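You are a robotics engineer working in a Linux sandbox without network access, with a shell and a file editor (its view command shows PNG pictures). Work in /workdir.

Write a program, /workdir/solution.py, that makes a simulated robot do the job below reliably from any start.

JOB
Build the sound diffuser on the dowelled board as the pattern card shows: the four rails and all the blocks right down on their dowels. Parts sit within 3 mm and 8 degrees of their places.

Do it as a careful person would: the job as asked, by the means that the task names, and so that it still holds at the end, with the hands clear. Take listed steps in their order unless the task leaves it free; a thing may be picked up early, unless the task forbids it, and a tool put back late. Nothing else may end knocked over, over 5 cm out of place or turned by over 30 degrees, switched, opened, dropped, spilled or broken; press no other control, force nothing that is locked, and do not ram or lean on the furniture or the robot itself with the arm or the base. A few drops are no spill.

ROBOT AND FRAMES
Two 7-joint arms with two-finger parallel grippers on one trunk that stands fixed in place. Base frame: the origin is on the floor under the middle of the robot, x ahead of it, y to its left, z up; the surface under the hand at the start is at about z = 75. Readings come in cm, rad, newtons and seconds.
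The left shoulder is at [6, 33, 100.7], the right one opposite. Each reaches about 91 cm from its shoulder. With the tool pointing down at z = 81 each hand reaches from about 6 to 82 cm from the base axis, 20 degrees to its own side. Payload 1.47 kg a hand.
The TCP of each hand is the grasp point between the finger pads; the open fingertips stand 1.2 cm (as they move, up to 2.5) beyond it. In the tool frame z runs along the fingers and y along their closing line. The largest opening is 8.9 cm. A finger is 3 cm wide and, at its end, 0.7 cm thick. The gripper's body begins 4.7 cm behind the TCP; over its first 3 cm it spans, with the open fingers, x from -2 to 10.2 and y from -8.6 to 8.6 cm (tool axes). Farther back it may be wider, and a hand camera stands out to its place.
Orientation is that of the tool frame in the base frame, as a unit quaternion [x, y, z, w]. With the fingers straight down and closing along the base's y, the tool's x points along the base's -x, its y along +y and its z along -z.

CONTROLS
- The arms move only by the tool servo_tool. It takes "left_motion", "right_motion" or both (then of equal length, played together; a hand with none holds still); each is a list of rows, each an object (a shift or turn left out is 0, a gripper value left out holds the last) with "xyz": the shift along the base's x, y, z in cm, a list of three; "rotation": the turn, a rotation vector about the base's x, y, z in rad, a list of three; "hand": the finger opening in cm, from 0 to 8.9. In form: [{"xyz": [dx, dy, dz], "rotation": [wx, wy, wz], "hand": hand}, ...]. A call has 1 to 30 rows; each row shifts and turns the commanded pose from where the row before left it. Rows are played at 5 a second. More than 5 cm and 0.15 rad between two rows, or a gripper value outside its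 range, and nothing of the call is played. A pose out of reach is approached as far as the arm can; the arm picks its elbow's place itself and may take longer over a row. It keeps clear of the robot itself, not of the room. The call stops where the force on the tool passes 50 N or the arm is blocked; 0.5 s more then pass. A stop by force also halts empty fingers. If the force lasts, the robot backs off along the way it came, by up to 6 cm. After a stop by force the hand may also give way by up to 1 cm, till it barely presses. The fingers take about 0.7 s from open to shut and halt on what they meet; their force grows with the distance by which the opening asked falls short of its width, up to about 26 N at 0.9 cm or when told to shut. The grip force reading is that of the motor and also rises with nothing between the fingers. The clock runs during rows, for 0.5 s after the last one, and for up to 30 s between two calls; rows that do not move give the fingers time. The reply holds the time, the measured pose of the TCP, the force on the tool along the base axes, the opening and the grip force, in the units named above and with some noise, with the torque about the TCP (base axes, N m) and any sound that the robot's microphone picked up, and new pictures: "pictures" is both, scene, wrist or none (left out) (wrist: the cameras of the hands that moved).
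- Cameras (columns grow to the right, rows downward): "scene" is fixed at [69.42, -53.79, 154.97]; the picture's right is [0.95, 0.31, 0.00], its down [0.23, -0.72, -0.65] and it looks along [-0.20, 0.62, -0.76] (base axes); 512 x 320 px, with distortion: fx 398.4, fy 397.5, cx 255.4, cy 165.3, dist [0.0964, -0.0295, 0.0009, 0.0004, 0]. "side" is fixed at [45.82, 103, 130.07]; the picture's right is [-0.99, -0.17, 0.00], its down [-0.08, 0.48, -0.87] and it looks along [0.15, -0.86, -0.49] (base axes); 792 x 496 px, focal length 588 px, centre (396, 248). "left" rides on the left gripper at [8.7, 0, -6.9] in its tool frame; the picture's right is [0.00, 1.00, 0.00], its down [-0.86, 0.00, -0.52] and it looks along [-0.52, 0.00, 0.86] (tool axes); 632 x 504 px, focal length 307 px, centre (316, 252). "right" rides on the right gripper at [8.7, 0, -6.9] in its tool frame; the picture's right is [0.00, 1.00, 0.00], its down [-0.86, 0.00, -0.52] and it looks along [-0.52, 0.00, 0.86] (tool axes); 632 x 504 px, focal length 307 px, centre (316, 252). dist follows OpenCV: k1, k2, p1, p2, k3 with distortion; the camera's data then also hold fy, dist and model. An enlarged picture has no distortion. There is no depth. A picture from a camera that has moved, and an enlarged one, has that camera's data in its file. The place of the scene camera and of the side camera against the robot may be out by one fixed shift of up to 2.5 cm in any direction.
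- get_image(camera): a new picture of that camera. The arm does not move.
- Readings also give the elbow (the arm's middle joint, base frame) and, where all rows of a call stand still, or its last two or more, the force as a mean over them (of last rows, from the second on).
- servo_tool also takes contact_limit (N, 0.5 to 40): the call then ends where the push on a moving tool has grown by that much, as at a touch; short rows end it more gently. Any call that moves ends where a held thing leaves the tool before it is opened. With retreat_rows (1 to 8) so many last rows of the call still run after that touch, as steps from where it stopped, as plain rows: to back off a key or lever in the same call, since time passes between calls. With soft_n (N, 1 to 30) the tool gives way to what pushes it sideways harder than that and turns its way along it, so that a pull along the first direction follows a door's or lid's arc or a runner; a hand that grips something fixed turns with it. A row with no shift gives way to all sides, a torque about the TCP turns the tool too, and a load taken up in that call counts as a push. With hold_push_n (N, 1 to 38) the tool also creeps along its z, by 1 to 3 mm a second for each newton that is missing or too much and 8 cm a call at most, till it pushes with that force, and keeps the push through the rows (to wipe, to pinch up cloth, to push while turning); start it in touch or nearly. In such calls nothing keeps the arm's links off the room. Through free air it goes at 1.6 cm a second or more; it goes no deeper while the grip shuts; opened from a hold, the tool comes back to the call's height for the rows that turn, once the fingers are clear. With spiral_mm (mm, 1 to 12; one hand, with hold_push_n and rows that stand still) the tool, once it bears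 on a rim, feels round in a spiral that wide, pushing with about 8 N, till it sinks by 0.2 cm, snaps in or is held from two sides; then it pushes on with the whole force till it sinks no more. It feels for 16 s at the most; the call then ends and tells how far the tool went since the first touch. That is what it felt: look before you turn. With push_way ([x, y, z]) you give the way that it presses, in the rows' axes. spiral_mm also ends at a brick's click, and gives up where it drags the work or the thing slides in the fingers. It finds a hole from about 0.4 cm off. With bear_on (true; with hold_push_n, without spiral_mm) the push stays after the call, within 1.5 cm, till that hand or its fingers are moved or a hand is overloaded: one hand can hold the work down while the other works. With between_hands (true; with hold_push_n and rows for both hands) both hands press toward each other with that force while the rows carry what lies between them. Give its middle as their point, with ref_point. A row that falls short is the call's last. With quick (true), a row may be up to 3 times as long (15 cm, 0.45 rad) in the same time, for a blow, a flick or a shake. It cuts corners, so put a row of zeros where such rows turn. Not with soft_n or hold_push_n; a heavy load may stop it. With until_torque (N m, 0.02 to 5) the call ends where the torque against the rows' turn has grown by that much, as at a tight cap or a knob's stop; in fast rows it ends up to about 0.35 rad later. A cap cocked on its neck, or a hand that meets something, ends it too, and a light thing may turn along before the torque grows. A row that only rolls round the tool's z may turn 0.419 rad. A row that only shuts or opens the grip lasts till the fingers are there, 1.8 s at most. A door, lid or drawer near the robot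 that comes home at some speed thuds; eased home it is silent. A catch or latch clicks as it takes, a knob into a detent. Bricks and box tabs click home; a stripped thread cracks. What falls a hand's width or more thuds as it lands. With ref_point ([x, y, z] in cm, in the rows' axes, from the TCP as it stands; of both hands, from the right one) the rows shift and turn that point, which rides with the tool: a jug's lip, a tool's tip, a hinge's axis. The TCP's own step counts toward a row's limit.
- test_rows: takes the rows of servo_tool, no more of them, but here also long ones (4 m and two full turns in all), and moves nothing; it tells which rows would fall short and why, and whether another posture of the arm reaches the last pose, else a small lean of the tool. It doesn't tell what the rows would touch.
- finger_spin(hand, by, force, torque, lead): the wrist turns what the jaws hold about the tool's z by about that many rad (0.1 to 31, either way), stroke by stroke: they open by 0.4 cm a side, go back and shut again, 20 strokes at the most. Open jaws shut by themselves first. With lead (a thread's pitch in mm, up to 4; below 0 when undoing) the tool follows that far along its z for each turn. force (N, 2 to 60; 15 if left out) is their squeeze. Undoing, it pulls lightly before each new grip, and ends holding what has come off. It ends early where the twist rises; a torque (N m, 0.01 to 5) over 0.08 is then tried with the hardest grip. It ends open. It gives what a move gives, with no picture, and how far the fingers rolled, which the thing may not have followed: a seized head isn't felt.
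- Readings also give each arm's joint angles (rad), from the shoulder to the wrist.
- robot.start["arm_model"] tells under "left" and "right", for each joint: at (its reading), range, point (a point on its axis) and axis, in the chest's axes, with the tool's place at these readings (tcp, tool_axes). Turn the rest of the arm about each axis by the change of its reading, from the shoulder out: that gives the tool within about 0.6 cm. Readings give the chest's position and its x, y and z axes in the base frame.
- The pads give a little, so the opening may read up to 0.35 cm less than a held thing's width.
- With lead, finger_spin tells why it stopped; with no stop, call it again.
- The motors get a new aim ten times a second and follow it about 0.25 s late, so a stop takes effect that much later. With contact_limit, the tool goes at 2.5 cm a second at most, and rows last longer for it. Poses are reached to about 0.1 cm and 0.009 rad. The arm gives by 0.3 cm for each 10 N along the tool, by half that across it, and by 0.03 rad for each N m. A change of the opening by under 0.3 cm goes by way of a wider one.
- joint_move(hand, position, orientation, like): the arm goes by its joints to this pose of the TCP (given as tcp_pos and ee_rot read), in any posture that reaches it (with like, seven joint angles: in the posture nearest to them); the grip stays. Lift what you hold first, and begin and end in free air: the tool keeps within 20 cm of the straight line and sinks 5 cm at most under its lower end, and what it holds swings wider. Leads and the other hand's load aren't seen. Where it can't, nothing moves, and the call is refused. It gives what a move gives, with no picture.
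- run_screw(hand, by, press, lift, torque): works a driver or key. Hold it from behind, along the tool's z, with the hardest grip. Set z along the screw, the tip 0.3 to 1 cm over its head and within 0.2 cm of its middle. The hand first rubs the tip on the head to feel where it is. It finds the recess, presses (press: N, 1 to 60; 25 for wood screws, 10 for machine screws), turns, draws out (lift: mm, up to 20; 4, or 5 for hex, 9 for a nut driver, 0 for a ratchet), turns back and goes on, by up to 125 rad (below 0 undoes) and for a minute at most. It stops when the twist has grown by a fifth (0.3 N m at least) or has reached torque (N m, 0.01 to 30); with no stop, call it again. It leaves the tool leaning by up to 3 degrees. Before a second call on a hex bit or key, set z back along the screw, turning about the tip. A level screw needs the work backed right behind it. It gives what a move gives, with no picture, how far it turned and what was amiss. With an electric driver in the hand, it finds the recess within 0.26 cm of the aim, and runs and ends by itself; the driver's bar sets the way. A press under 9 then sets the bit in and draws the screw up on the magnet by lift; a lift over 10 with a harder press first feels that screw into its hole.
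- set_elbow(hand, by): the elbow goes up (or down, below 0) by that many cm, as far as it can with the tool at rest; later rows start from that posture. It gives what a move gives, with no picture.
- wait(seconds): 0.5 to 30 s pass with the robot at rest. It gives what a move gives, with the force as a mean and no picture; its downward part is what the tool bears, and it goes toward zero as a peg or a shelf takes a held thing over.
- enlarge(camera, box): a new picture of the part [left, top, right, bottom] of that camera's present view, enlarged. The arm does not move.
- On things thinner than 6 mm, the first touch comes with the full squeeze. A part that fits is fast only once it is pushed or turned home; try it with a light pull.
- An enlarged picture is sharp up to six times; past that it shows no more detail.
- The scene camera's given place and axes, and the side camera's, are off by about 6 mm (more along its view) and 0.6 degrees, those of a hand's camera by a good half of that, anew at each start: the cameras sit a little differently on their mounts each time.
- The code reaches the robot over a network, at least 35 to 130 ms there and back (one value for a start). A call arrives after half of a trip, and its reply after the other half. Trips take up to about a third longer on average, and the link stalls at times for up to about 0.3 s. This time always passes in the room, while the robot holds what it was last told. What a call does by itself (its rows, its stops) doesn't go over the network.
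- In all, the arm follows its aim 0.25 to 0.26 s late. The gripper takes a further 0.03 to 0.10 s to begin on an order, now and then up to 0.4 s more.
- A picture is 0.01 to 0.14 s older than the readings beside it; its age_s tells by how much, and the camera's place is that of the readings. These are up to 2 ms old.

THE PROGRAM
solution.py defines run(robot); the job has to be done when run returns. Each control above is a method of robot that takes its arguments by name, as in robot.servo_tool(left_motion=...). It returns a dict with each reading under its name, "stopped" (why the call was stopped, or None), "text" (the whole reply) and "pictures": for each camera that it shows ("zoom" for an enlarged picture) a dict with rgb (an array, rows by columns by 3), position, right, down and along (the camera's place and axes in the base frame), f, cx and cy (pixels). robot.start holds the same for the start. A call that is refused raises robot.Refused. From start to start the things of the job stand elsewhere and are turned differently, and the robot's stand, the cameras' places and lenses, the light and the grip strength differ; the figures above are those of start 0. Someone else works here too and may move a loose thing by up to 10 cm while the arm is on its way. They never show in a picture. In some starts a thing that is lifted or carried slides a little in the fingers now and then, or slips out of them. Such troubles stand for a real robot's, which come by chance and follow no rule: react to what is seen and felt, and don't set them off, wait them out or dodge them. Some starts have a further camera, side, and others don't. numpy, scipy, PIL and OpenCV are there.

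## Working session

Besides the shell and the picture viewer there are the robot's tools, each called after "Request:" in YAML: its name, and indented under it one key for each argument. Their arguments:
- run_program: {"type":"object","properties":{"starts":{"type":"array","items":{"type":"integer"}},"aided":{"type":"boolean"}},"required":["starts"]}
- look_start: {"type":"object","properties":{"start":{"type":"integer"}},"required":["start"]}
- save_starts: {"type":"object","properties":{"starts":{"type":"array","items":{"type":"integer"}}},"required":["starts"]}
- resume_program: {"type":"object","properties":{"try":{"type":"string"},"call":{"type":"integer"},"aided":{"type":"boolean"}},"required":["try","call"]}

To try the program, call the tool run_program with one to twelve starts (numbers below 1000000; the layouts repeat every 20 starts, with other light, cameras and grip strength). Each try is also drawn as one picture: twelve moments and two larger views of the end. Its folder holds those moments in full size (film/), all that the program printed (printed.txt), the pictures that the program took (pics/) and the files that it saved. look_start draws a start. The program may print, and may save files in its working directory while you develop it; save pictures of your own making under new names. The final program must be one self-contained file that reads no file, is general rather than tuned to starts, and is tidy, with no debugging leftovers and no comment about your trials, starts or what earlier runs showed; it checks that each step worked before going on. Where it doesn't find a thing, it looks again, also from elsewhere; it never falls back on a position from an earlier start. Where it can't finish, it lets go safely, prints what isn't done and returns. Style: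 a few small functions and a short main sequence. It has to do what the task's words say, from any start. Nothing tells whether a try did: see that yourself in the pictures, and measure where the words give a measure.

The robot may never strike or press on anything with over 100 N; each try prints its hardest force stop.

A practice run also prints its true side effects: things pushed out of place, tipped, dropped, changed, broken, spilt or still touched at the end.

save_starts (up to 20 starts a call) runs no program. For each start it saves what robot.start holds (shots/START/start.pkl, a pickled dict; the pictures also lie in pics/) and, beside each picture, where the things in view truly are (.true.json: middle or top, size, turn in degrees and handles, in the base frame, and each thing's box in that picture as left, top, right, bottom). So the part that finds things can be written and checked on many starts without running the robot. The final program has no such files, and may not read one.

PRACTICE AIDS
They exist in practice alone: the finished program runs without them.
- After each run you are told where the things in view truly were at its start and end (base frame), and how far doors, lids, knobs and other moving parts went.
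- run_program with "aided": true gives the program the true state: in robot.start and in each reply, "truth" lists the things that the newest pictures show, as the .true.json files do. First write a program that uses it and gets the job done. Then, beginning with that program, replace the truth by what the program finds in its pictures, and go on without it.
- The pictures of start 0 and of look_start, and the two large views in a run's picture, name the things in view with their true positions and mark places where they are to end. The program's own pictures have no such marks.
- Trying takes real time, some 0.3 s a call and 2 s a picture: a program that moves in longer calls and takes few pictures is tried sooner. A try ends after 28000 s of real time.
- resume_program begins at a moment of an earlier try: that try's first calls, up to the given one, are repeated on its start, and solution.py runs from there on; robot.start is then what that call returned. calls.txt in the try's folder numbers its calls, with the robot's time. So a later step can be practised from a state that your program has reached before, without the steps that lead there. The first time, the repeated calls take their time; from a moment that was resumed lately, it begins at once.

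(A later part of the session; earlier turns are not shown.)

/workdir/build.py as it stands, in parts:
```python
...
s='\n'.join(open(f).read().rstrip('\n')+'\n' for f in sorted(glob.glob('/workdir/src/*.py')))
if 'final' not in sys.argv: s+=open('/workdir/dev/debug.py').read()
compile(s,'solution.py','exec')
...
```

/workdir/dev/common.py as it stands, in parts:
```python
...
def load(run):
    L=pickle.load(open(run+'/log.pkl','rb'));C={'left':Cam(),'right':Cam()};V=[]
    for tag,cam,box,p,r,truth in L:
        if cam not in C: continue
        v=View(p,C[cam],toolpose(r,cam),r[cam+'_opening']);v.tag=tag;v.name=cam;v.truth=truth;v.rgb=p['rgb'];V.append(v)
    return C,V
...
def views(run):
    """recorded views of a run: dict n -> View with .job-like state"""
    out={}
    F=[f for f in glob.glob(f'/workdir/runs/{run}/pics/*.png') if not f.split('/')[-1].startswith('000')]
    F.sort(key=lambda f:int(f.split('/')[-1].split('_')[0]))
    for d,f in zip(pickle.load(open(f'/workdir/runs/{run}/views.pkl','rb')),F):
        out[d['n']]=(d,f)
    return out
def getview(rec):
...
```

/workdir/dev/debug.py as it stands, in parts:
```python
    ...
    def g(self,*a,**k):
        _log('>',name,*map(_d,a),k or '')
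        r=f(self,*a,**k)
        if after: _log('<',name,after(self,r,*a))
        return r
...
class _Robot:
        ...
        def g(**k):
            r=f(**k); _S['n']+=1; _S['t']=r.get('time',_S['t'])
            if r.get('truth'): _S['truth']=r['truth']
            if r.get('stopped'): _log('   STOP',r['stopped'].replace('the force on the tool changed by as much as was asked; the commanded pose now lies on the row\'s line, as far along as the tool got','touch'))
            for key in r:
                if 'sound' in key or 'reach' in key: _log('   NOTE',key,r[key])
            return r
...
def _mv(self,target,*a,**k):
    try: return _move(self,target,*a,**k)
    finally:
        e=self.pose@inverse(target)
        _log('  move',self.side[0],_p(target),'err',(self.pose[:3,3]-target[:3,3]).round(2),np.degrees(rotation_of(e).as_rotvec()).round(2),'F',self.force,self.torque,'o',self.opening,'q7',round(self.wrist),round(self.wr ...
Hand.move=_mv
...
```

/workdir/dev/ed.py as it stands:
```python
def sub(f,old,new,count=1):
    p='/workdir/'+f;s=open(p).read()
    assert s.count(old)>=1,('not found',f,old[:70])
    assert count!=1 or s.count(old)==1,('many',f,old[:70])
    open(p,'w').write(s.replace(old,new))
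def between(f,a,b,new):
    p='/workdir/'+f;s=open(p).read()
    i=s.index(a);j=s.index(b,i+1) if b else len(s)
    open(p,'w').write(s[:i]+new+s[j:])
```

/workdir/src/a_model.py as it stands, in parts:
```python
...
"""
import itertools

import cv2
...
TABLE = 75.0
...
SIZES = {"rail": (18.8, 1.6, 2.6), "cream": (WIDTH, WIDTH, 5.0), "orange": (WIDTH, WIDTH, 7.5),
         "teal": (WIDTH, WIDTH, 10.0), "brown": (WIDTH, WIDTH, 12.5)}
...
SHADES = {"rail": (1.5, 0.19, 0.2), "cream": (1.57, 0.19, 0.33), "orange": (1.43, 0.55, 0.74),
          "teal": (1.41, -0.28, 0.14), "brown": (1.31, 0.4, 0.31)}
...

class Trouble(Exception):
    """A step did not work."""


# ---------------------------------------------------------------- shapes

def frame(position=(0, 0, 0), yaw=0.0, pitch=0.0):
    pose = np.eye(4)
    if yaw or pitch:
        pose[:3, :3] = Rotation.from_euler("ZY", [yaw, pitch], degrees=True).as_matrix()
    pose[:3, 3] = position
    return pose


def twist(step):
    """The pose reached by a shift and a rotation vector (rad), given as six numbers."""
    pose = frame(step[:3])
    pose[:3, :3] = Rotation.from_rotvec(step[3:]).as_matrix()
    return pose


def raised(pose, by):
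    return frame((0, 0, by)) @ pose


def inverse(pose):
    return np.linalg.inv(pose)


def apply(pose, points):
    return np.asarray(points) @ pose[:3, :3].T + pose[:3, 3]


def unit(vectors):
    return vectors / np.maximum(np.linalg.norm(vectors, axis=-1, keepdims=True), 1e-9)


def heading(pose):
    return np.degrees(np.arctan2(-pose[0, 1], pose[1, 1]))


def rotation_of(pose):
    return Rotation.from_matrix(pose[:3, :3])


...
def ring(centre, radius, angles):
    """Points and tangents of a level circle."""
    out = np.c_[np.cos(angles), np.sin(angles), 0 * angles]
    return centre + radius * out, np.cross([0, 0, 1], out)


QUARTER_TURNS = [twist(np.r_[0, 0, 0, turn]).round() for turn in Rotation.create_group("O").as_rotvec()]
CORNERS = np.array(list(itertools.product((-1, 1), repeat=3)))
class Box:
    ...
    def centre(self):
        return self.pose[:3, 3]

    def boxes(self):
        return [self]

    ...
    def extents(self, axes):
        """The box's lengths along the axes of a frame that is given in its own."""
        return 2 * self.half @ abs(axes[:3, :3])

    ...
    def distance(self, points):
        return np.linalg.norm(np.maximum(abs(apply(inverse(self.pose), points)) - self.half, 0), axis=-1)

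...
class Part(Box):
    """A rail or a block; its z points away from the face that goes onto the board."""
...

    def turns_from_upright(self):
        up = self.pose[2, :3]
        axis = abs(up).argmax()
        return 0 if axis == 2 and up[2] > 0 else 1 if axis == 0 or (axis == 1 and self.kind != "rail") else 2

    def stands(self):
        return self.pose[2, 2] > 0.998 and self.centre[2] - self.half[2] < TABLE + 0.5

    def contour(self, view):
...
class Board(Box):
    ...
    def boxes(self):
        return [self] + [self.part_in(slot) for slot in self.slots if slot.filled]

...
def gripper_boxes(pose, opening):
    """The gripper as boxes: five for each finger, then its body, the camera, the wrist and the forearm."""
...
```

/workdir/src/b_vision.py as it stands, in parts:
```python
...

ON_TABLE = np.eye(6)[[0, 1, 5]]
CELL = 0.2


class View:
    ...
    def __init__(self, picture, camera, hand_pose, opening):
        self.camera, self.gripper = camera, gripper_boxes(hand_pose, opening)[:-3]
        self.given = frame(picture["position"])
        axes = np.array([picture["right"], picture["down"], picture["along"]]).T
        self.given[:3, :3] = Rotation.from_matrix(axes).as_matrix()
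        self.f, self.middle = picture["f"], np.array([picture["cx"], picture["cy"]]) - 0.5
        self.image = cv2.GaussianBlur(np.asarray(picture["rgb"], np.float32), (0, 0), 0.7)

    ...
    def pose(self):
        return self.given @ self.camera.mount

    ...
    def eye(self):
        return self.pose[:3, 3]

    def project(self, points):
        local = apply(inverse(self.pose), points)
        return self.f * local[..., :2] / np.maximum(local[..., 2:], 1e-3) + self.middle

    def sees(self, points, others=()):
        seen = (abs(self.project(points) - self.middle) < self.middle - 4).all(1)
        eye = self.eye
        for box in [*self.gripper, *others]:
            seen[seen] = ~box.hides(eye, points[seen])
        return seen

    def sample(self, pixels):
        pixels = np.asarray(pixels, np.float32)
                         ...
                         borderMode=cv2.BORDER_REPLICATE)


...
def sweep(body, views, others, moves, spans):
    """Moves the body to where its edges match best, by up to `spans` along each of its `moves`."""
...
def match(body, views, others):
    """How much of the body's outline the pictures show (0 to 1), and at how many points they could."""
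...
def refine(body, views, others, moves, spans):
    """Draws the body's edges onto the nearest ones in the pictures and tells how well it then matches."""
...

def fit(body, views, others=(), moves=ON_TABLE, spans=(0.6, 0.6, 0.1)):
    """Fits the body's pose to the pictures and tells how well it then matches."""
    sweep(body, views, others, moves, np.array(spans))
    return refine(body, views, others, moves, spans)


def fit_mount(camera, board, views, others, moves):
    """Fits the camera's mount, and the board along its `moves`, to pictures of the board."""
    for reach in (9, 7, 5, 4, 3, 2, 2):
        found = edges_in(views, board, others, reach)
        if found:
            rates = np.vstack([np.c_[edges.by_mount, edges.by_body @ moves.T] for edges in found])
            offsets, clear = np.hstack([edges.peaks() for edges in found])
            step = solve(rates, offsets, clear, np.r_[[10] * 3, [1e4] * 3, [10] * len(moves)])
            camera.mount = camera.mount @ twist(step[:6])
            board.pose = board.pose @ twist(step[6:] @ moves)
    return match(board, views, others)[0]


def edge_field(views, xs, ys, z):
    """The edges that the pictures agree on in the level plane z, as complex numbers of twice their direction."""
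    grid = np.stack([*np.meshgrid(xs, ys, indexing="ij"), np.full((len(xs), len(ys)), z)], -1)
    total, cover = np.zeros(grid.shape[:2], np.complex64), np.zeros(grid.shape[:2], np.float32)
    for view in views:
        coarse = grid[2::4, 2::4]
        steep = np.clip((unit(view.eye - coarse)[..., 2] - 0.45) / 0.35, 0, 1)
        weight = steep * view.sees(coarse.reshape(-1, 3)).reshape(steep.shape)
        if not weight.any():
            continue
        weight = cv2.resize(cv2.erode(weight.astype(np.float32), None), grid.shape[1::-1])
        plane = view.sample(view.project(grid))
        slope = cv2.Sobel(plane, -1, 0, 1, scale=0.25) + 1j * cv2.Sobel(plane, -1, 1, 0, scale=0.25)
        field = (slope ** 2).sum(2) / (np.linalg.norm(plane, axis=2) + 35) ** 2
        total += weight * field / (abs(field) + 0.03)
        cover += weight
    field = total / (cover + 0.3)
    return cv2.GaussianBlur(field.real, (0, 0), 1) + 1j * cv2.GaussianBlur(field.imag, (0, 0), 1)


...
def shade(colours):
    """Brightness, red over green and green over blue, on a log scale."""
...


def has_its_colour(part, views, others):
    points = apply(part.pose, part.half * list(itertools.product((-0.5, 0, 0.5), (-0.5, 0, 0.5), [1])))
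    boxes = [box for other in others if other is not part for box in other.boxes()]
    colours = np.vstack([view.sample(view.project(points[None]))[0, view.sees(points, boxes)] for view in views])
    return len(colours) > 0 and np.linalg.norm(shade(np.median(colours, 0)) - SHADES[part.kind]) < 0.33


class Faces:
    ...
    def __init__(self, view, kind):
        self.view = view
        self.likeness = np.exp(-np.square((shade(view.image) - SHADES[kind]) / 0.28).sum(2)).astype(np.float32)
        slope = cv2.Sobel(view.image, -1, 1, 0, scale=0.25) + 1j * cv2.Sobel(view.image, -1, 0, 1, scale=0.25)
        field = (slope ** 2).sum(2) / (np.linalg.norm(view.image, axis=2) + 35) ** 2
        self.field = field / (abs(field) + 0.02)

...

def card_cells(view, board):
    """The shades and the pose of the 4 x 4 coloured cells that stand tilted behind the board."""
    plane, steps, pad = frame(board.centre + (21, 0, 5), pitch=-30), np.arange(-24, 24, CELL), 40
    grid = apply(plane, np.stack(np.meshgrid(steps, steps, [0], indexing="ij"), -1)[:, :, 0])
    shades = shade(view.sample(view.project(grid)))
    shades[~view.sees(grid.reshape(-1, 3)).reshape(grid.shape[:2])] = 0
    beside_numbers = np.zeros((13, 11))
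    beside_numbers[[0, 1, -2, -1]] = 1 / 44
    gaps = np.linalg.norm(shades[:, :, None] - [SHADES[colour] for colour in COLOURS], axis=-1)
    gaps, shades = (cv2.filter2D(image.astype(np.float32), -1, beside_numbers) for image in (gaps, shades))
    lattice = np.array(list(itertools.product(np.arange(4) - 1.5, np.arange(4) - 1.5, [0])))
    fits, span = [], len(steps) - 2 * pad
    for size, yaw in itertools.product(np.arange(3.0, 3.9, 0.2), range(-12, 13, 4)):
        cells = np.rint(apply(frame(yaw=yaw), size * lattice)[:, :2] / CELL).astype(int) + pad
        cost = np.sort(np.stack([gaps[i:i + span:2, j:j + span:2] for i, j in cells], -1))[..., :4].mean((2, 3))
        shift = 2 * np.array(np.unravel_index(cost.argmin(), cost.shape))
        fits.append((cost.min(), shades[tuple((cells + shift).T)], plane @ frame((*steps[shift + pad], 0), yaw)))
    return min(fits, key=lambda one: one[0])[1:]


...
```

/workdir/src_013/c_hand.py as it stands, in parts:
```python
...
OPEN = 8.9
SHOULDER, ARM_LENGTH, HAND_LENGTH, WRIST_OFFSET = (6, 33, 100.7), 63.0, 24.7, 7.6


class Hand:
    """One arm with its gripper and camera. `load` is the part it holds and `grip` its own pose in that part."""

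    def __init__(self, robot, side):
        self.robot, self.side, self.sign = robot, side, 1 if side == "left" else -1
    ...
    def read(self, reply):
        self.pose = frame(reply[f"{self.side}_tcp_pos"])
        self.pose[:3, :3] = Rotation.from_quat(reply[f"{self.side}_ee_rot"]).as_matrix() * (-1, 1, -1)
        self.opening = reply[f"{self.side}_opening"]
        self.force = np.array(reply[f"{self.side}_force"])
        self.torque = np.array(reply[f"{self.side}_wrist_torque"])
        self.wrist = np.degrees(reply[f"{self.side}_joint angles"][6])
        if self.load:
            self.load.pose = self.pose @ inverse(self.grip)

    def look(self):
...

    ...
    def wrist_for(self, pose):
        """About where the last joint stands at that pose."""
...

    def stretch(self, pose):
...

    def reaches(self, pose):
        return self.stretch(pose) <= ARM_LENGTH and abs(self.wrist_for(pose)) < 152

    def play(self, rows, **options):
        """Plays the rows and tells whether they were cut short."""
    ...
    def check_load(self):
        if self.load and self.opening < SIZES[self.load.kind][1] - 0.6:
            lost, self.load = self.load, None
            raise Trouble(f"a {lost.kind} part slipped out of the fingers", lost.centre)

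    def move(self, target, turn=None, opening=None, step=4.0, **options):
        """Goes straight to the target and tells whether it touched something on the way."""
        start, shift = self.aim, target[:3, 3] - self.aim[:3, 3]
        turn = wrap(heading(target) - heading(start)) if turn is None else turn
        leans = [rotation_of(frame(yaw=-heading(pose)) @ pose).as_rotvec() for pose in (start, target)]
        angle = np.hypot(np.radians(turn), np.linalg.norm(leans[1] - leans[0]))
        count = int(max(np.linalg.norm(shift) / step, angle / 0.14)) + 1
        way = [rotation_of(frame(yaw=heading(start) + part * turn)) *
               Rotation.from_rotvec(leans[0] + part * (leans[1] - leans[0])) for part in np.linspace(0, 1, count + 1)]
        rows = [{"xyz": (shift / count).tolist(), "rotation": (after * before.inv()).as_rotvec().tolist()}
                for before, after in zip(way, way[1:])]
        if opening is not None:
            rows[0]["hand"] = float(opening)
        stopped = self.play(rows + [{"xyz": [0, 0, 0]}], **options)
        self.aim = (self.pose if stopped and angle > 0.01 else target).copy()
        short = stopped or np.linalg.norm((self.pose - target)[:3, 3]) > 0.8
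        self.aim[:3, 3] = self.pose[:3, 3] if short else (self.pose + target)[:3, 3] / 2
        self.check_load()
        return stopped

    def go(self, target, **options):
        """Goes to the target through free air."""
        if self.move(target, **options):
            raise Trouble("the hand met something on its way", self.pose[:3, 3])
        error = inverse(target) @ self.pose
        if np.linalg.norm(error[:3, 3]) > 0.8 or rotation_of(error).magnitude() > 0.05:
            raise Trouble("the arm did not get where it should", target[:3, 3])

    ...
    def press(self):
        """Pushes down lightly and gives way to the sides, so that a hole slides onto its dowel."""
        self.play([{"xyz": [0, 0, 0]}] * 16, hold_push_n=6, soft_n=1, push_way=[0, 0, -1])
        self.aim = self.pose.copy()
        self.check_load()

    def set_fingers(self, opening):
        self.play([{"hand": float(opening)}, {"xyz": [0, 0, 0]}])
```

View /workdir/pics/a.png

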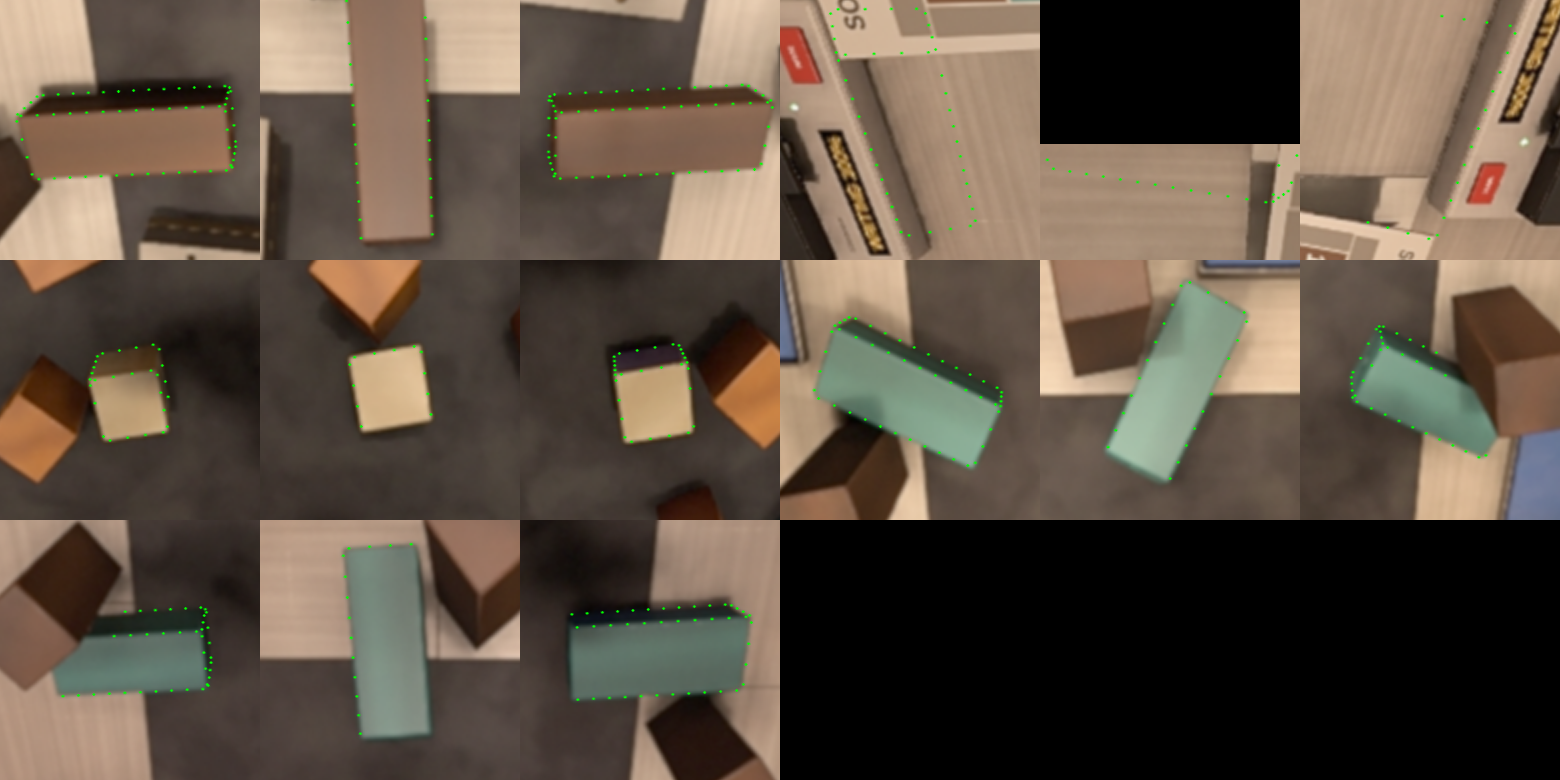

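```bash
cd /workdir && cat > dev/shades.py <<'E'
exec(open('/workdir/dev/common.py').read())
import collections
D=collections.defaultdict(list)
for s in 0,1,2,3,4,5,7,13:
    R=views(f'013_start{s}');ns=sorted(R)
    for n in ns[13:60:3]:
        v=getview(R[n]);boxes=[b for t in v.things for b in t.boxes()]
        for p in v.loose:
            if np.linalg.norm(p.centre-v.eye)>45 or match(p,[v],v.things)[0]<.7: continue
            for ax,sg in (2,1),(0,1),(0,-1),(1,1),(1,-1):
                c=np.zeros(3);c[ax]=sg*(p.half[ax]+.01);q=apply(p.pose,c[None]);nrm=p.pose[:3,ax]*sg
                if unit(v.eye-q[0])@nrm>.35 and v.sees(q,boxes)[0]:
                    D[p.kind,'top' if ax==2 else 'side'].append(shade(v.sample(v.project(q[None]))[0,0]))
        for nm,pt in ('table',v.board.centre+(17,25,-.9)),('mat',v.board.centre+(-14,5,-.9)),('board',apply(v.board.pose,(0,0,.9))):
            if v.sees(pt[None],[b for b in boxes if b is not v.board])[0]: D[nm,''].append(shade(v.sample(v.project(pt[None,None]))[0,0]))
for k in sorted(D):
    a=np.array(D[k]);print(k,len(a),np.percentile(a,10,0).round(2),np.median(a,0).round(2),np.percentile(a,90,0).round(2))
R=views('013_start0')
for n,px in (485,(292,110)),(487,(385,200)),(487,(385,183)),(489,(335,230)),(489,(322,230)):
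    v=getview(R[n]);print(n,shade(v.image[px[1],px[0]]),v.rgb[px[1],px[0]])
E
python3 dev/shades.py
```

```text
('board', '') 80 [1.39 0.21 0.32] [1.52 0.27 0.41] [1.59 0.31 0.45]
('brown', 'side') 39 [0.92 0.44 0.33] [0.98 0.49 0.42] [1.05 0.56 0.52]
('brown', 'top') 24 [1.21 0.26 0.21] [1.28 0.42 0.3 ] [1.33 0.47 0.39]
('cream', 'side') 57 [1.   0.3  0.37] [1.16 0.36 0.45] [1.26 0.48 0.56]
('cream', 'top') 32 [1.3  0.12 0.31] [1.53 0.25 0.35] [1.61 0.28 0.39]
('mat', '') 42 [1.01 0.15 0.08] [1.12 0.18 0.1 ] [1.18 0.23 0.13]
('orange', 'side') 45 [0.98 0.64 0.83] [1.06 0.68 0.98] [1.16 0.75 1.09]
('orange', 'top') 37 [1.35 0.5  0.57] [1.4  0.59 0.69] [1.48 0.64 0.77]
('rail', 'side') 5 [0.93 0.23 0.11] [1.02 0.28 0.26] [1.11 0.33 0.3 ]
('rail', 'top') 38 [1.21 0.15 0.14] [1.35 0.2  0.2 ] [1.47 0.23 0.23]
('table', '') 16 [1.13 0.19 0.2 ] [1.49 0.21 0.22] [1.53 0.29 0.27]
('teal', 'side') 57 [ 0.85 -0.45  0.1 ] [ 1.01 -0.34  0.16] [ 1.17 -0.24  0.22]
('teal', 'top') 36 [ 1.33 -0.37  0.11] [ 1.39 -0.32  0.13] [ 1.45 -0.13  0.17]
485 [1.237 0.386 0.27 ] [79 51 37]
487 [1.193 0.503 0.401] [78 44 27]
487 [1.043 0.495 0.475] [46 25 13]
489 [1.216 0.457 0.405] [81 48 29]
489 [1.259 0.484 0.435] [98 57 34]
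```

```bash
cd /workdir && python3 - <<'E'
exec(open('dev/ed.py').read())
sub('src/b_vision.py',"np.exp(-np.square((shade(view.image) - SHADES[kind]) / 0.28).sum(2))","np.exp(-np.square((shade(view.image) - SHADES[kind] - (-0.08, 0.03, 0.04)) / 0.23).sum(2))")
E
python3 dev/hunt0.py
```

```text
013_start0 (393, 395, 397) 6.3s
  0.89 1.62 [64.96 -0.05 76.7 ] [ 1.   -0.01 -0.  ] 74.61
  0.16 1.42 [34.92  1.58 86.82] [ 0.65 -0.2  -0.73] 80.49
  0.12 1.91 [36.56 -0.71 82.16] [ 0.73 -0.15  0.67] 76.17
  0.10 1.90 [36.86  0.12 82.48] [ 0.64 -0.43  0.64] 76.28
013_start0 (485, 487, 489) 7.0s
  0.97 1.75 [68.82 33.28 77.66] [ 0.93 -0.36  0.02] 74.86
  0.97 1.57 [68.82 33.28 77.66] [ 0.93 -0.36  0.02] 74.86
  0.97 1.63 [68.82 33.28 77.66] [ 0.93 -0.36  0.02] 74.86
  0.37 1.49 [90.42 43.08 81.36] [0.61 0.45 0.65] 75.11
013_start1 (144, 146, 148) 6.3s
  0.97 3.27 [41.67 61.78 77.5 ] [0.   0.01 1.  ] 74.98
  0.97 3.20 [41.67 61.78 77.5 ] [-0.01 -0.01  1.  ] 74.98
  0.97 3.27 [41.67 61.78 77.51] [ 0. -0.  1.] 74.99
  0.51 2.77 [41.71 61.22 77.92] [0.95 0.01 0.31] 75.15
013_start1 (378, 380, 382) 5.5s
  0.98 1.72 [ 62.45 -15.61  76.83] [ 1.    0.   -0.02] 74.69
  0.98 1.89 [ 62.45 -15.61  76.83] [ 1.    0.   -0.02] 74.68
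  0.98 1.87 [ 62.45 -15.61  76.83] [ 1.    0.   -0.02] 74.68
  0.29 1.34 [ 61.34 -11.61  80.13] [1.   0.04 0.08] 77.62
013_start4 (320, 322, 324) 6.4s
  0.92 1.58 [62.62 55.58 76.95] [1. 0. 0.] 74.86
  0.91 2.21 [62.62 55.56 76.96] [ 1.   -0.01  0.  ] 74.87
  0.69 1.38 [62.6  55.34 77.11] [ 0.99 -0.14 -0.02] 74.67
  0.28 0.98 [59.7  49.48 83.28] [ 0.89 -0.01  0.45] 79.15
```

View /workdir/pics/a.png

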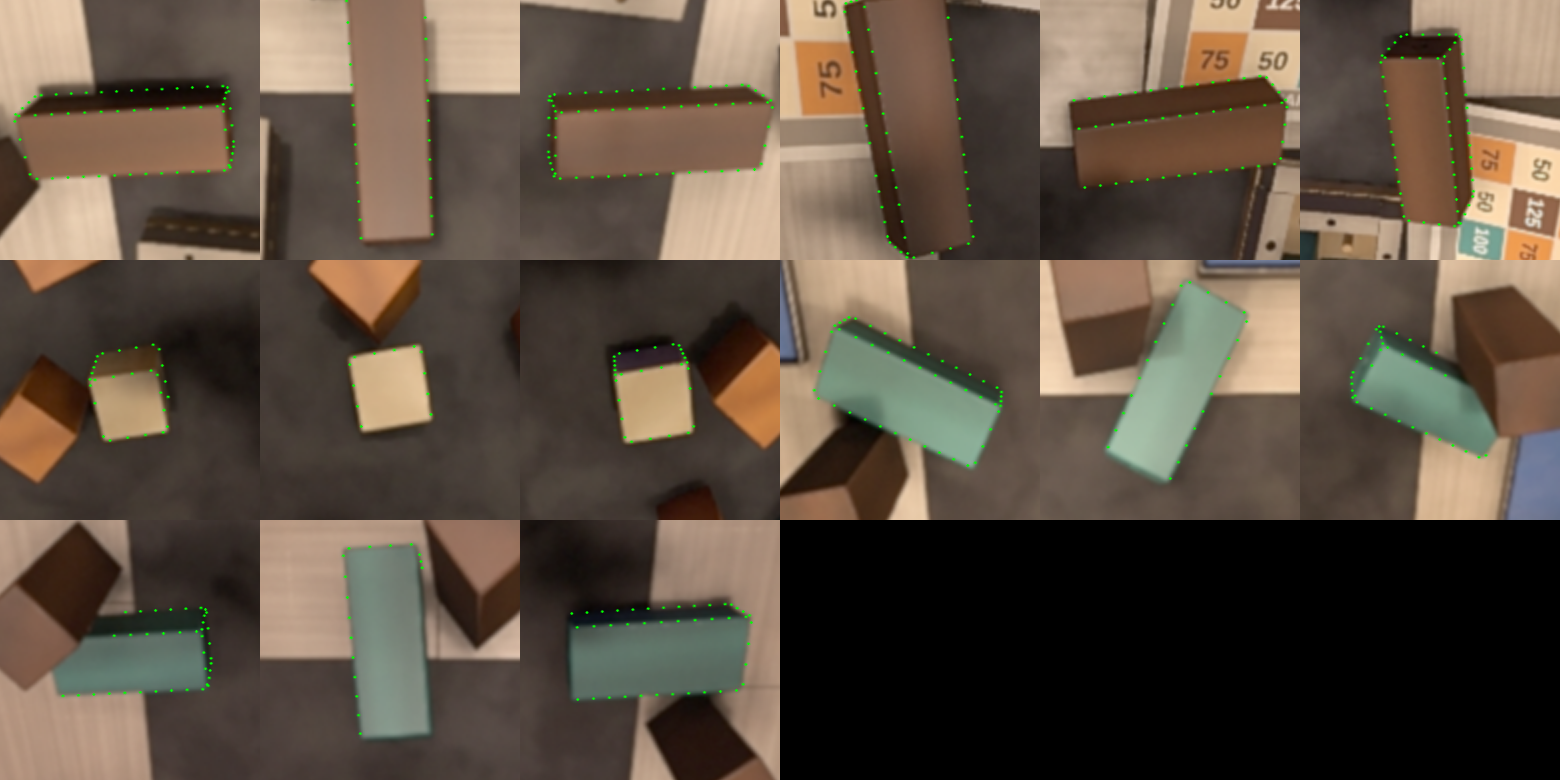

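```bash
cd /workdir && python3 - <<'E'
exec(open('dev/ed.py').read())
f='src/a_model.py'
sub(f,'''class Trouble(Exception):
    """A step did not work."""
''','''class Trouble(Exception):
    """A step did not work; `spot` is where to look."""

    def __init__(self, what, spot=None):
        super().__init__(what)
        self.spot = spot


class OutOfReach(Trouble):
    """The arm fell short of a pose."""
''')
sub(f,'''    def turns_from_upright(self):''','''    def width(self, grip):
        return 2 * self.half[abs(grip[:3, 1]).argmax()]

    def turns_from_upright(self):''')
sub(f,'''        return self.pose[2, 2] > 0.998 and self.centre[2] - self.half[2] < TABLE + 0.5
''','''        return self.pose[2, 2] > 0.999 and self.centre[2] - self.half[2] < TABLE + 0.1

    def flattened(self):
        """The part lying flat on the table at this place, on the face that is lowest now."""
        turn = max(QUARTER_TURNS, key=lambda turn: (self.pose @ turn)[2, 2])
        position = (*self.centre[:2], TABLE + self.extents(turn)[2] / 2)
        return Part(self.kind, frame(position, heading(self.pose @ turn)) @ turn.T)
''')
sub(f,"import itertools\n","import contextlib\nimport itertools\n")

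f='src/b_vision.py'
sub(f,'''ON_TABLE = np.eye(6)[[0, 1, 5]]
CELL = 0.2
''','''ON_TABLE = np.eye(6)[[0, 1, 5]]
CELL = 0.2
RANDOM = np.random.default_rng(0)
''')
sub(f,"self.camera, self.gripper = camera, gripper_boxes(hand_pose, opening)[:-3]","self.camera, self.in_front = camera, gripper_boxes(hand_pose, opening)[:-3]")
sub(f,"for box in [*self.gripper, *others]:","for box in [*self.in_front, *others]:")
between(f,'def fit(body','def fit_mount','''def fit(body, views, others=(), spans=(0.6, 0.6, 0.1)):
    """Shifts and turns the body on its level to fit the pictures, and tells how well it then matches."""
    moves, start = ON_TABLE @ np.kron(np.eye(2), body.pose[:3, :3]), body.pose
    near = refine(body, views, others, moves, spans), body.pose
    if near[0] < 0.8:
        body.pose = start
        sweep(body, views, others, moves, np.array(spans))
        near = max(near, (refine(body, views, others, moves, spans), body.pose), key=lambda one: one[0])
    quality, body.pose = near
    return quality


def fit_freely(part, views, others):
    """Fits a part that may lie aslant, and tells how well it then matches."""
    quality = refine(part, views, others, np.eye(6), (0.5, 0.5, 0.5, 0.1, 0.1, 0.1))
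    flat = part.flattened()
    if np.linalg.norm(flat.corners() - part.corners(), axis=1).max() < 0.7:
        part.pose = flat.pose
        quality = max(quality, fit(part, views, others))
    return quality


def fit_load(part, hand_pose, view, others):
    """Fits a held part, which may have slid and turned between the pads, and tells how well it then matches."""
    grip, fits = inverse(part.pose) @ hand_pose, []
    axes, spans = grip[:3, :3].T, np.array([0.5, 0.15, 0.5, 0.01, 0.12, 0.01])
    moves = np.block([[axes, np.zeros((3, 3))], [np.cross(grip[:3, 3], axes), axes]])
    for sunk, swept in [(0, [0, 1])] + [(sunk, [0, 2, 4]) for sunk in (0, 0.8, 1.6, 2.4)]:
        part.pose = hand_pose @ frame((0, 0, -sunk)) @ inverse(grip)
        for chosen in [1], swept, [0, 1]:
            sweep(part, [view], others, moves[chosen], spans[chosen] * 1.6)
        fits.append((refine(part, [view], others, moves, spans), part.pose))
        if fits[-1][0] > 0.85:
            break
    quality, part.pose = max(fits, key=lambda one: one[0])
    return quality


''')
between(f,'def has_its_colour','def card_cells','''def colours_at(points, views, others):
    """The colours at those of the points that are in sight, for each picture."""
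    boxes = [box for other in others for box in other.boxes()]
    return [view.sample(view.project(points[None]))[0, view.sees(points, boxes)] for view in views]


def has_its_colour(part, views, others):
    turn = max(QUARTER_TURNS, key=lambda turn: (part.pose @ turn)[2, 2])
    points = part.extents(turn) / 2 * list(itertools.product((-0.5, 0, 0.5), (-0.5, 0, 0.5), [1]))
    colours = np.vstack(colours_at(apply(part.pose @ turn, points), views, others))
    return len(colours) > 0 and np.linalg.norm(shade(np.median(colours, 0)) - SHADES[part.kind]) < 0.33


def shows_hole(part, views, others):
    """Whether the dowel hole is seen in the face that was taken for the block's top."""
    angles, middle = np.arange(12) * np.pi / 6, np.array([0, 0, part.half[2]])
    points = apply(part.pose, np.vstack([ring(middle, radius, angles)[0] for radius in (0.22, 1.2)]))
    facing = [view for view in views if unit(view.eye - points[0]) @ part.pose[:3, 2] > 0.4]
    dark = [np.median(colours[:12].sum(1)) / (np.percentile(colours[12:].sum(1), 25) + 1)
            for colours in colours_at(points, facing, others) if len(colours) == 24]
    return part.kind != "rail" and len(dark) > 0 and np.median(dark) < 0.72


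class Faces:
    """Tells how well rectangles in space match the lit face of a part in one picture."""

    def __init__(self, view, kind):
        gap = shade(view.image) - SHADES[kind] - (-0.08, 0.03, 0.04)
        self.view, self.likeness = view, np.exp(-np.square(gap / 0.23).sum(2))
        slope = cv2.Sobel(view.image, -1, 1, 0, scale=0.25) + 1j * cv2.Sobel(view.image, -1, 0, 1, scale=0.25)
        field = (slope ** 2).sum(2) / (np.linalg.norm(view.image, axis=2) + 35) ** 2
        self.field = field / (abs(field) + 0.02)

    def pixels(self, points):
        return ((self.view.project(points) + 0.5) @ [1, 1j]).astype(np.complex64)

    @staticmethod
    def at(image, pixels):
        columns, rows = pixels.real.astype(int), pixels.imag.astype(int)
        inside = (columns > 0) & (columns < image.shape[1]) & (rows > 0) & (rows < image.shape[0])
        return image.take(rows * image.shape[1] + columns, mode="clip") * inside

    def colour(self, points):
        return self.at(self.likeness, self.pixels(points))

    def score(self, corners, blur):
        field, starts = blurred(self.field, blur), self.pixels(corners)
        sides, middle = np.roll(starts, 1, 1) - starts, starts.mean(1, keepdims=True)
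        lines = sum(self.at(field, starts + share * sides) for share in (0.15, 0.38, 0.62, 0.85))
        lines = -(lines * sides.conj() ** 2).real / (abs(sides) ** 2 + 1)
        colour = self.at(self.likeness, middle + 0.65 * (starts - middle)).mean(1)
        return np.sqrt(np.maximum(lines, 0)).mean(1) ** 2 * np.sqrt(colour)


def agreed(scores):
    """The geometric mean over the pictures that give the better scores."""
    best = np.sort(scores, 0)[-max(len(scores) // 2, min(len(scores), 3)):]
    return best.prod(0) ** (1 / len(best))


def first_guesses(faces, spot, height):
    """Middles, yaws, pitches and rolls of upper faces round the spot, most of them where the colour fits."""
    middles = RANDOM.uniform(-1, 1, (600000, 3)) * (22, 22, 1) + (*spot[:2], 0.5)
    middles[:, 2] = TABLE + height + 6 * np.maximum(middles[:, 2], 0) ** 2
    odds = agreed([face.colour(middles) for face in faces]) ** 2 + 1e-9
    middles = RANDOM.choice(middles, 100000, p=odds / odds.sum())
    angles = RANDOM.triangular(-55, 0, 55, (len(middles), 2)) * (middles[:, 2:] > TABLE + height)
    return np.c_[middles, RANDOM.uniform(-90, 90, len(middles)), angles]


def first_of_each(rows):
    return np.sort(np.unique(np.rint(rows), axis=0, return_index=True)[1])


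def hunt(kind, turn, views, others, spot):
    """The likeliest poses near the spot of a fallen part whose uppermost face is the z side of `turn`."""
    half, faces = Part(kind, turn).extents(turn) / 2, [Faces(view, kind) for view in views]
    guesses = first_guesses(faces, spot, 2 * half[2])
    for spread in 1, 0.8, 0.6, 0.45, 0.3, 0.2, 0.15, 0.1:
        axes = Rotation.from_euler("ZYX", guesses[:, 3:], degrees=True).as_matrix()
        corners = half * CORNERS[[1, 3, 7, 5]] * (1, 1, 0) @ axes.swapaxes(1, 2)
        guesses[:, 2] = np.maximum(guesses[:, 2], TABLE + 2 * half[2] * axes[:, 2, 2] - corners[..., 2].min(1))
        order = np.argsort(-agreed([face.score(corners + guesses[:, None, :3], 1 + 3 * spread) for face in faces]))
        order = order[first_of_each(guesses[order[:8000]] / (1.5, 1.5, 2, 30, 30, 30))]
        middles = guesses[order, :3] - half[2] * axes[order, :, 2]
        free = np.min([box.distance(middles) for other in others for box in other.boxes()], 0) > half.min() / 2
        order, middles = order[free][:250], middles[free][:250]
        steps = RANDOM.normal(0, spread, (50, len(order), 6)) * (0.7, 0.7, 0.7, 8, 10, 10)
        guesses = np.vstack([guesses[order], *(guesses[order] + steps)])
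    chosen = np.union1d(first_of_each(middles / 4)[:8], np.arange(len(order))[:4])
    return [frame(middles[i]) @ twist(np.r_[0, 0, 0, Rotation.from_matrix(axes[order[i]]).as_rotvec()]) @ turn.T
            for i in chosen]


''')
sub(f,'''    field = total / (cover + 0.3)
    return cv2.GaussianBlur(field.real, (0, 0), 1) + 1j * cv2.GaussianBlur(field.imag, (0, 0), 1)
''','''    return blurred(total / (cover + 0.3), 1)
''')
sub(f,'''def edge_field(''','''def blurred(field, width):
    return cv2.GaussianBlur(field.real, (0, 0), width) + 1j * cv2.GaussianBlur(field.imag, (0, 0), width)


def edge_field(''')
f='src/a_model.py'
sub(f,'''    def flattened(self):
        """The part lying flat on the table at this place, on the face that is lowest now."""
        turn = max(QUARTER_TURNS, key=lambda turn: (self.pose @ turn)[2, 2])
''','''    def uppermost(self):
        """A turn that brings the part's z to the face that is uppermost now."""
        return max(QUARTER_TURNS, key=lambda turn: (self.pose @ turn)[2, 2])

    def flattened(self, turn=None):
        """The part lying flat on the table at this place, with the z side of `turn` uppermost."""
        turn = self.uppermost() if turn is None else turn
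''')
sub('src/b_vision.py',"    turn = max(QUARTER_TURNS, key=lambda turn: (part.pose @ turn)[2, 2])\n","    turn = part.uppermost()\n")

f='src/c_hand.py'
sub(f,'''SHOULDER, ARM_LENGTH, HAND_LENGTH, WRIST_OFFSET = (6, 33, 100.7), 63.0, 24.7, 7.6
''','''SHOULDER, ARM_LENGTH, HAND_LENGTH, WRIST_OFFSET = (6, 33, 100.7), 63.0, 24.7, 7.6
HULL = np.vstack([box.corners() for opening in (1.6, 5.3) for box in gripper_boxes(np.eye(4), opening)])


def off_the_table(pose):
    return (HULL @ pose[2, :3]).min() + pose[2, 3] > TABLE + 0.25
''')
sub(f,'''        return self.stretch(pose) <= ARM_LENGTH and abs(self.wrist_for(pose)) < 152
''','''        in_front = apply(pose, (0, 0, HAND_LENGTH))[0] > 20
        return in_front and self.stretch(pose) <= ARM_LENGTH and abs(self.wrist_for(pose)) < 152
''')
sub(f,"self.opening < SIZES[self.load.kind][1] - 0.6","self.opening < self.load.width(self.grip) - 0.6")
sub(f,'''    def move(self, target, turn=None, opening=None, step=4.0, **options):''','''    def move(self, target, turn=None, opening=None, step=None, **options):''')
sub(f,'''        count = int(max(np.linalg.norm(shift) / step, angle / 0.14)) + 1
''','''        count = int(max(np.linalg.norm(shift) / (step or (2.0 if self.load else 4.0)), angle / 0.14)) + 1
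''')
sub(f,'''raise Trouble("the arm did not get where it should", target[:3, 3])''','''raise OutOfReach("the arm did not get where it should", target[:3, 3])''')
sub(f,'''        self.aim = self.pose.copy()
        self.check_load()''','''        self.aim = raised(self.pose, -0.06 * np.clip(self.force[2], 0, 8))
        self.check_load()''')
sub(f,'''    def set_fingers(self, opening):
        self.play([{"hand": float(opening)}, {"xyz": [0, 0, 0]}])''','''    def set_fingers(self, opening):
        self.play([{"hand": float(min(opening, OPEN))}, {"xyz": [0, 0, 0]}])

    def take(self, part):
        """Notes the part as held, centred and squared by the pads."""
        local = inverse(self.pose) @ part.pose
        side = local[:3, abs(local[1, :3]).argmax()]
        square = twist(np.r_[0, 0, 0, np.cross(side * np.sign(side[1]), (0, 1, 0))])
        local[:3, :3], local[1, 3] = square[:3, :3] @ local[:3, :3], 0
        self.load, self.grip = part, inverse(local)''')
sub(f,'''        self.force = np.array(reply[f"{self.side}_force"])
        self.torque = np.array(reply[f"{self.side}_wrist_torque"])
''','''        self.force = np.array(reply[f"{self.side}_force"])
''')
sub('dev/debug.py',"'F',self.force,self.torque,","'F',self.force,")
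E
cat > dev/loadtest.py <<'E'
exec(open('/workdir/dev/common.py').read())
import re
t=time.time()
for run in sys.argv[1:]:
    R=views(run);out=[]
    for l in open(f'/workdir/runs/{run}/log.txt'):
        m=re.match(r'\[(\d+) .*load ([\d.]+) in hand \[(.*?)\] \[(.*?)\]',l)
        if not m: continue
        v=getview(R[int(m[1])]);g=inverse(v.hand)@v.load.pose
        q=fit_load(v.load,v.hand,v,[x for x in v.things if x is not v.load]);L=inverse(v.hand)@v.load.pose
        old=np.array(m[3].split(),float)
        if q<.75 or abs(L[:3,3]-old).max()>.1: print(run[4:],m[1],v.load.kind,'old',m[2],old,'new %.2f'%q,L[:3,3].round(2),np.degrees(rotation_of(L@inverse(g)).as_rotvec()).round(1),'was',g[:3,3].round(2))
        out.append(q)
    print(run,len(out),np.round(np.percentile(out,[0,10,50]),2),round(time.time()-t))
E
python3 dev/loadtest.py 013_start13 013_start7 013_start5 013_start3 013_start2
```

```text
start13 117 rail old 0.59 [ 0.29 -0.04 -1.74] new 0.86 [ 0.01 -0.07 -2.15] [0.  0.1 0.1] was [-0.    0.   -1.83]
start13 119 rail old 0.63 [ 0.43 -0.05 -1.88] new 0.89 [ 0.12 -0.08 -2.24] [ 0.  -3.7  0.1] was [ 0.29 -0.04 -1.74]
start13 179 cream old 0.51 [-0.05  0.02 -1.12] new 0.86 [ 0.03  0.04 -3.11] [ 0.8  4.1 -0.1] was [-0.03  0.   -1.43]
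start13 183 cream old 0.53 [ 0.04 -0.03 -1.03] new 0.90 [-0.02 -0.06 -3.02] [-0.2  3.3 -0.7] was [-0.05  0.02 -1.12]
013_start13 17 [0.79 0.84 0.89] 4
start7 55 rail old 0.58 [-0.18 -0.04 -1.56] new 0.91 [-0.09 -0.08 -1.95] [ 0.  -0.2 -0.1] was [ 0.01 -0.   -1.88]
start7 57 rail old 0.73 [-0.32 -0.06 -1.89] new 0.88 [-0.07 -0.06 -1.95] [ 0.  -3.9  0.3] was [-0.18 -0.04 -1.56]
start7 79 rail old 0.61 [ 3.64  0.01 -1.22] new 0.88 [ 4.06 -0.13 -2.76] [ 0.1 -0.2 -0.1] was [ 4.13  0.   -2.66]
start7 81 rail old 0.57 [ 3.62 -0.01 -1.19] new 0.91 [ 4.03 -0.15 -2.73] [-0.3  2.7 -0.2] was [ 3.64  0.01 -1.22]
start7 85 rail old 0.54 [ 3.66 -0.   -1.13] new 0.87 [ 4.05 -0.12 -2.41] [ 0.4 -0.3 -0.2] was [ 3.62 -0.01 -1.19]
start7 89 rail old 0.57 [ 3.63 -0.03 -0.95] new 0.89 [ 4.04 -0.14 -2.24] [ 0.4  0.1 -0.2] was [ 3.66 -0.   -1.13]
start7 93 rail old 0.58 [ 3.69 -0.03 -1.18] new 0.86 [ 4.05 -0.13 -2.36] [ 0.2  1.4 -0.2] was [ 3.63 -0.03 -0.95]
start7 97 rail old 0.51 [ 3.59 -0.04 -0.88] new 0.84 [ 4.03 -0.16 -2.34] [ 0.3  1.5 -0.1] was [ 3.69 -0.03 -1.18]
start7 101 rail old 0.56 [ 3.8  -0.06 -1.46] new 0.85 [ 4.07 -0.13 -2.37] [ 0.2  1.9 -0.1] was [ 3.59 -0.04 -0.88]
start7 110 rail old 0.57 [ 3.75 -0.05 -1.11] new 0.89 [ 4.12 -0.14 -2.36] [ 0.6  1.3 -0.1] was [ 3.8  -0.06 -1.46]
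013_start7 13 [0.84 0.84 0.88] 8
start5 83 rail old 0.54 [-0.13 -0.   -1.05] new 0.91 [-0.21 -0.09 -1.95] [-0.  -0.2 -0. ] was [-0.06  0.   -1.85]
start5 85 rail old 0.48 [-0.13  0.01 -1.07] new 0.89 [-0.15 -0.08 -1.96] [-0.1  0.4 -0. ] was [-0.13 -0.   -1.05]
start5 92 rail old 0.51 [-0.14  0.01 -1.13] new 0.89 [-0.16 -0.08 -1.98] [-0.   0.5 -0.1] was [-0.13  0.01 -1.07]
start5 96 rail old 0.47 [-0.13 -0.02 -1.12] new 0.90 [-0.15 -0.11 -2.  ] [-0.   0.5 -0.1] was [-0.14  0.01 -1.13]
start5 103 rail old 0.51 [-0.16 -0.01 -1.1 ] new 0.88 [-0.22 -0.1  -1.89] [-0.   0.3 -0.1] was [-0.13 -0.02 -1.12]
start5 110 rail old 0.53 [-0.14  0.01 -1.2 ] new 0.91 [-0.16 -0.07 -1.98] [-0.  -0.4  0. ] was [-0.16 -0.01 -1.1 ]
start5 117 rail old 0.50 [-0.17  0.01 -1.21] new 0.88 [-0.23 -0.07 -1.9 ] [-0.   0.2 -0.2] was [-0.14  0.01 -1.2 ]
start5 123 rail old 0.50 [-0.1  -0.02 -1.09] new 0.88 [-0.17 -0.11 -1.93] [ 0.   0.4 -0.2] was [-0.17  0.01 -1.21]
start5 137 rail old 0.56 [-0.31  0.   -1.28] new 0.90 [-0.05 -0.08 -2.05] [-0.  -0.2  0.2] was [ 0.01  0.   -1.95]
start5 156 teal old 0.67 [ 0.02 -0.08 -4.23] new 0.73 [ 0.18 -0.1  -4.34] [0.1 0.6 0.1] was [ 0.07  0.   -4.11]
start5 413 brown old 0.71 [ 0.09 -0.03 -5.51] new 0.71 [ 0.09 -0.03 -5.51] [-1.1  0.1 -0.2] was [ 0.09 -0.   -5.45]
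start5 444 brown old 0.73 [ 1.5   0.   -5.26] new 0.74 [ 1.49  0.   -5.24] [0.2 0.3 0. ] was [ 1.4   0.   -4.93]
start5 487 brown old 0.70 [ 0.08  0.02 -5.46] new 0.71 [ 0.08  0.02 -5.46] [-0.1 -0.1 -0.2] was [ 0.07  0.02 -5.45]
start5 516 brown old 0.73 [ 0.04  0.06 -7.06] new 0.73 [ 0.05  0.07 -7.07] [ 0.1  0.  -0.1] was [-0.    0.03 -7.08]
013_start5 56 [0.71 0.75 0.82] 32
start3 80 rail old 0.46 [ 0.56 -0.01 -1.15] new 0.90 [ 0.   -0.06 -1.94] [0.  0.1 0.2] was [ 0.08  0.   -1.87]
start3 82 rail old 0.52 [ 0.05 -0.02 -1.14] new 0.88 [ 0.02 -0.07 -1.87] [ 0.1 -3.5  0.5] was [ 0.56 -0.01 -1.15]
start3 88 rail old 0.37 [ 0.82 -0.04 -1.29] new 0.88 [ 0.02 -0.09 -1.86] [ 0.1 -1.1  0.3] was [ 0.05 -0.02 -1.14]
start3 95 rail old 0.50 [ 0.17 -0.03 -1.17] new 0.60 [ 0.1  -0.07 -1.64] [ 0.1 -4.1  0.4] was [ 0.82 -0.04 -1.29]
start3 99 rail old 0.54 [-0.15 -0.06 -1.82] new 0.89 [ 0.03 -0.1  -1.89] [ 0.1 -4.4  0.4] was [ 0.17 -0.03 -1.17]
start3 184 cream old 0.63 [ 0.2  -0.01 -1.95] new 0.89 [ 0.01 -0.1  -1.61] [0.2 1.  0.5] was [-0.02  0.   -1.48]
start3 186 cream old 0.75 [-0.02 -0.06 -1.58] new 0.60 [ 0.22 -0.15 -1.96] [-0.1 -0.1 -0.2] was [ 0.2  -0.01 -1.95]
start3 203 cream old 0.73 [ 0.08 -0.1  -2.7 ] new 0.73 [ 0.08 -0.1  -2.7 ] [ 0.1 -0.4  0.5] was [ 0.09 -0.09 -2.72]
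start3 305 teal old 0.77 [ 0.05 -0.07 -4.03] new 0.84 [ 0.2  -0.08 -4.11] [0.2 0.7 0.1] was [ 0.12 -0.   -3.96]
start3 307 teal old 0.76 [ 0.05 -0.09 -4.  ] new 0.77 [ 0.17 -0.11 -4.19] [0.3 0.9 0.4] was [ 0.05 -0.07 -4.03]
start3 371 brown old 0.93 [ 2.94 -0.01 -5.65] new 0.94 [ 3.07  0.04 -5.83] [ 0.3  0.2 -0. ] was [ 2.84 -0.   -5.54]
start3 416 brown old 0.72 [ 0.14 -0.04 -5.22] new 0.82 [ 0.32 -0.06 -5.33] [0.3 0.4 0.5] was [ 0.19  0.   -5.19]
start3 418 brown old 0.73 [ 0.11 -0.05 -5.21] new 0.82 [ 0.3  -0.06 -5.33] [0.6 1.9 0.8] was [ 0.14 -0.04 -5.22]
013_start3 51 [0.6  0.77 0.83] 55
start2 39 rail old 0.72 [-0.29 -0.03 -1.61] new 0.87 [-0.12 -0.05 -1.86] [ 0.  -0.3 -0. ] was [-0.15  0.   -1.83]
start2 80 teal old 0.72 [ 0.1   0.05 -4.1 ] new 0.72 [ 0.11  0.05 -4.11] [-0.2 -0.1  0. ] was [ 0.03  0.   -4.  ]
start2 92 rail old 0.81 [-0.34  0.05 -1.72] new 0.87 [-0.19  0.05 -1.75] [ 0. -0.  0.] was [-0.11 -0.   -1.69]
start2 101 rail old 0.72 [-0.09  0.08 -1.69] new 0.90 [-0.17  0.09 -1.79] [0. 0. 0.] was [-0.13  0.01 -1.78]
start2 338 teal old 0.77 [-0.05 -0.02 -4.07] new 0.83 [ 0.1  -0.03 -4.17] [0.2 0.4 0.5] was [-0.07  0.   -4.05]
start2 405 teal old 0.72 [ 0.29 -0.05 -3.98] new 0.74 [ 0.34 -0.04 -3.97] [-0.3  1.1  0. ] was [ 0.34  0.01 -4.03]
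start2 421 brown old 0.72 [-0.12 -0.02 -5.2 ] new 0.77 [ 0.01 -0.03 -5.31] [0.6 0.5 0. ] was [ 0.04 -0.   -5.2 ]
start2 452 brown old 0.69 [ 0.31  0.06 -5.5 ] new 0.69 [ 0.3   0.06 -5.5 ] [ 0.3 -0.1 -0.1] was [ 0.14  0.   -5.39]
start2 454 brown old 0.68 [ 0.28  0.09 -5.52] new 0.68 [ 0.28  0.09 -5.52] [-0.   0.   0.1] was [ 0.31  0.06 -5.5 ]
start2 483 brown old 0.76 [-0.15 -0.06 -5.49] new 0.74 [-0.12 -0.06 -5.52] [-0.1  0.   0.1] was [-0.05 -0.02 -5.51]
013_start2 52 [0.68 0.76 0.84] 73
```

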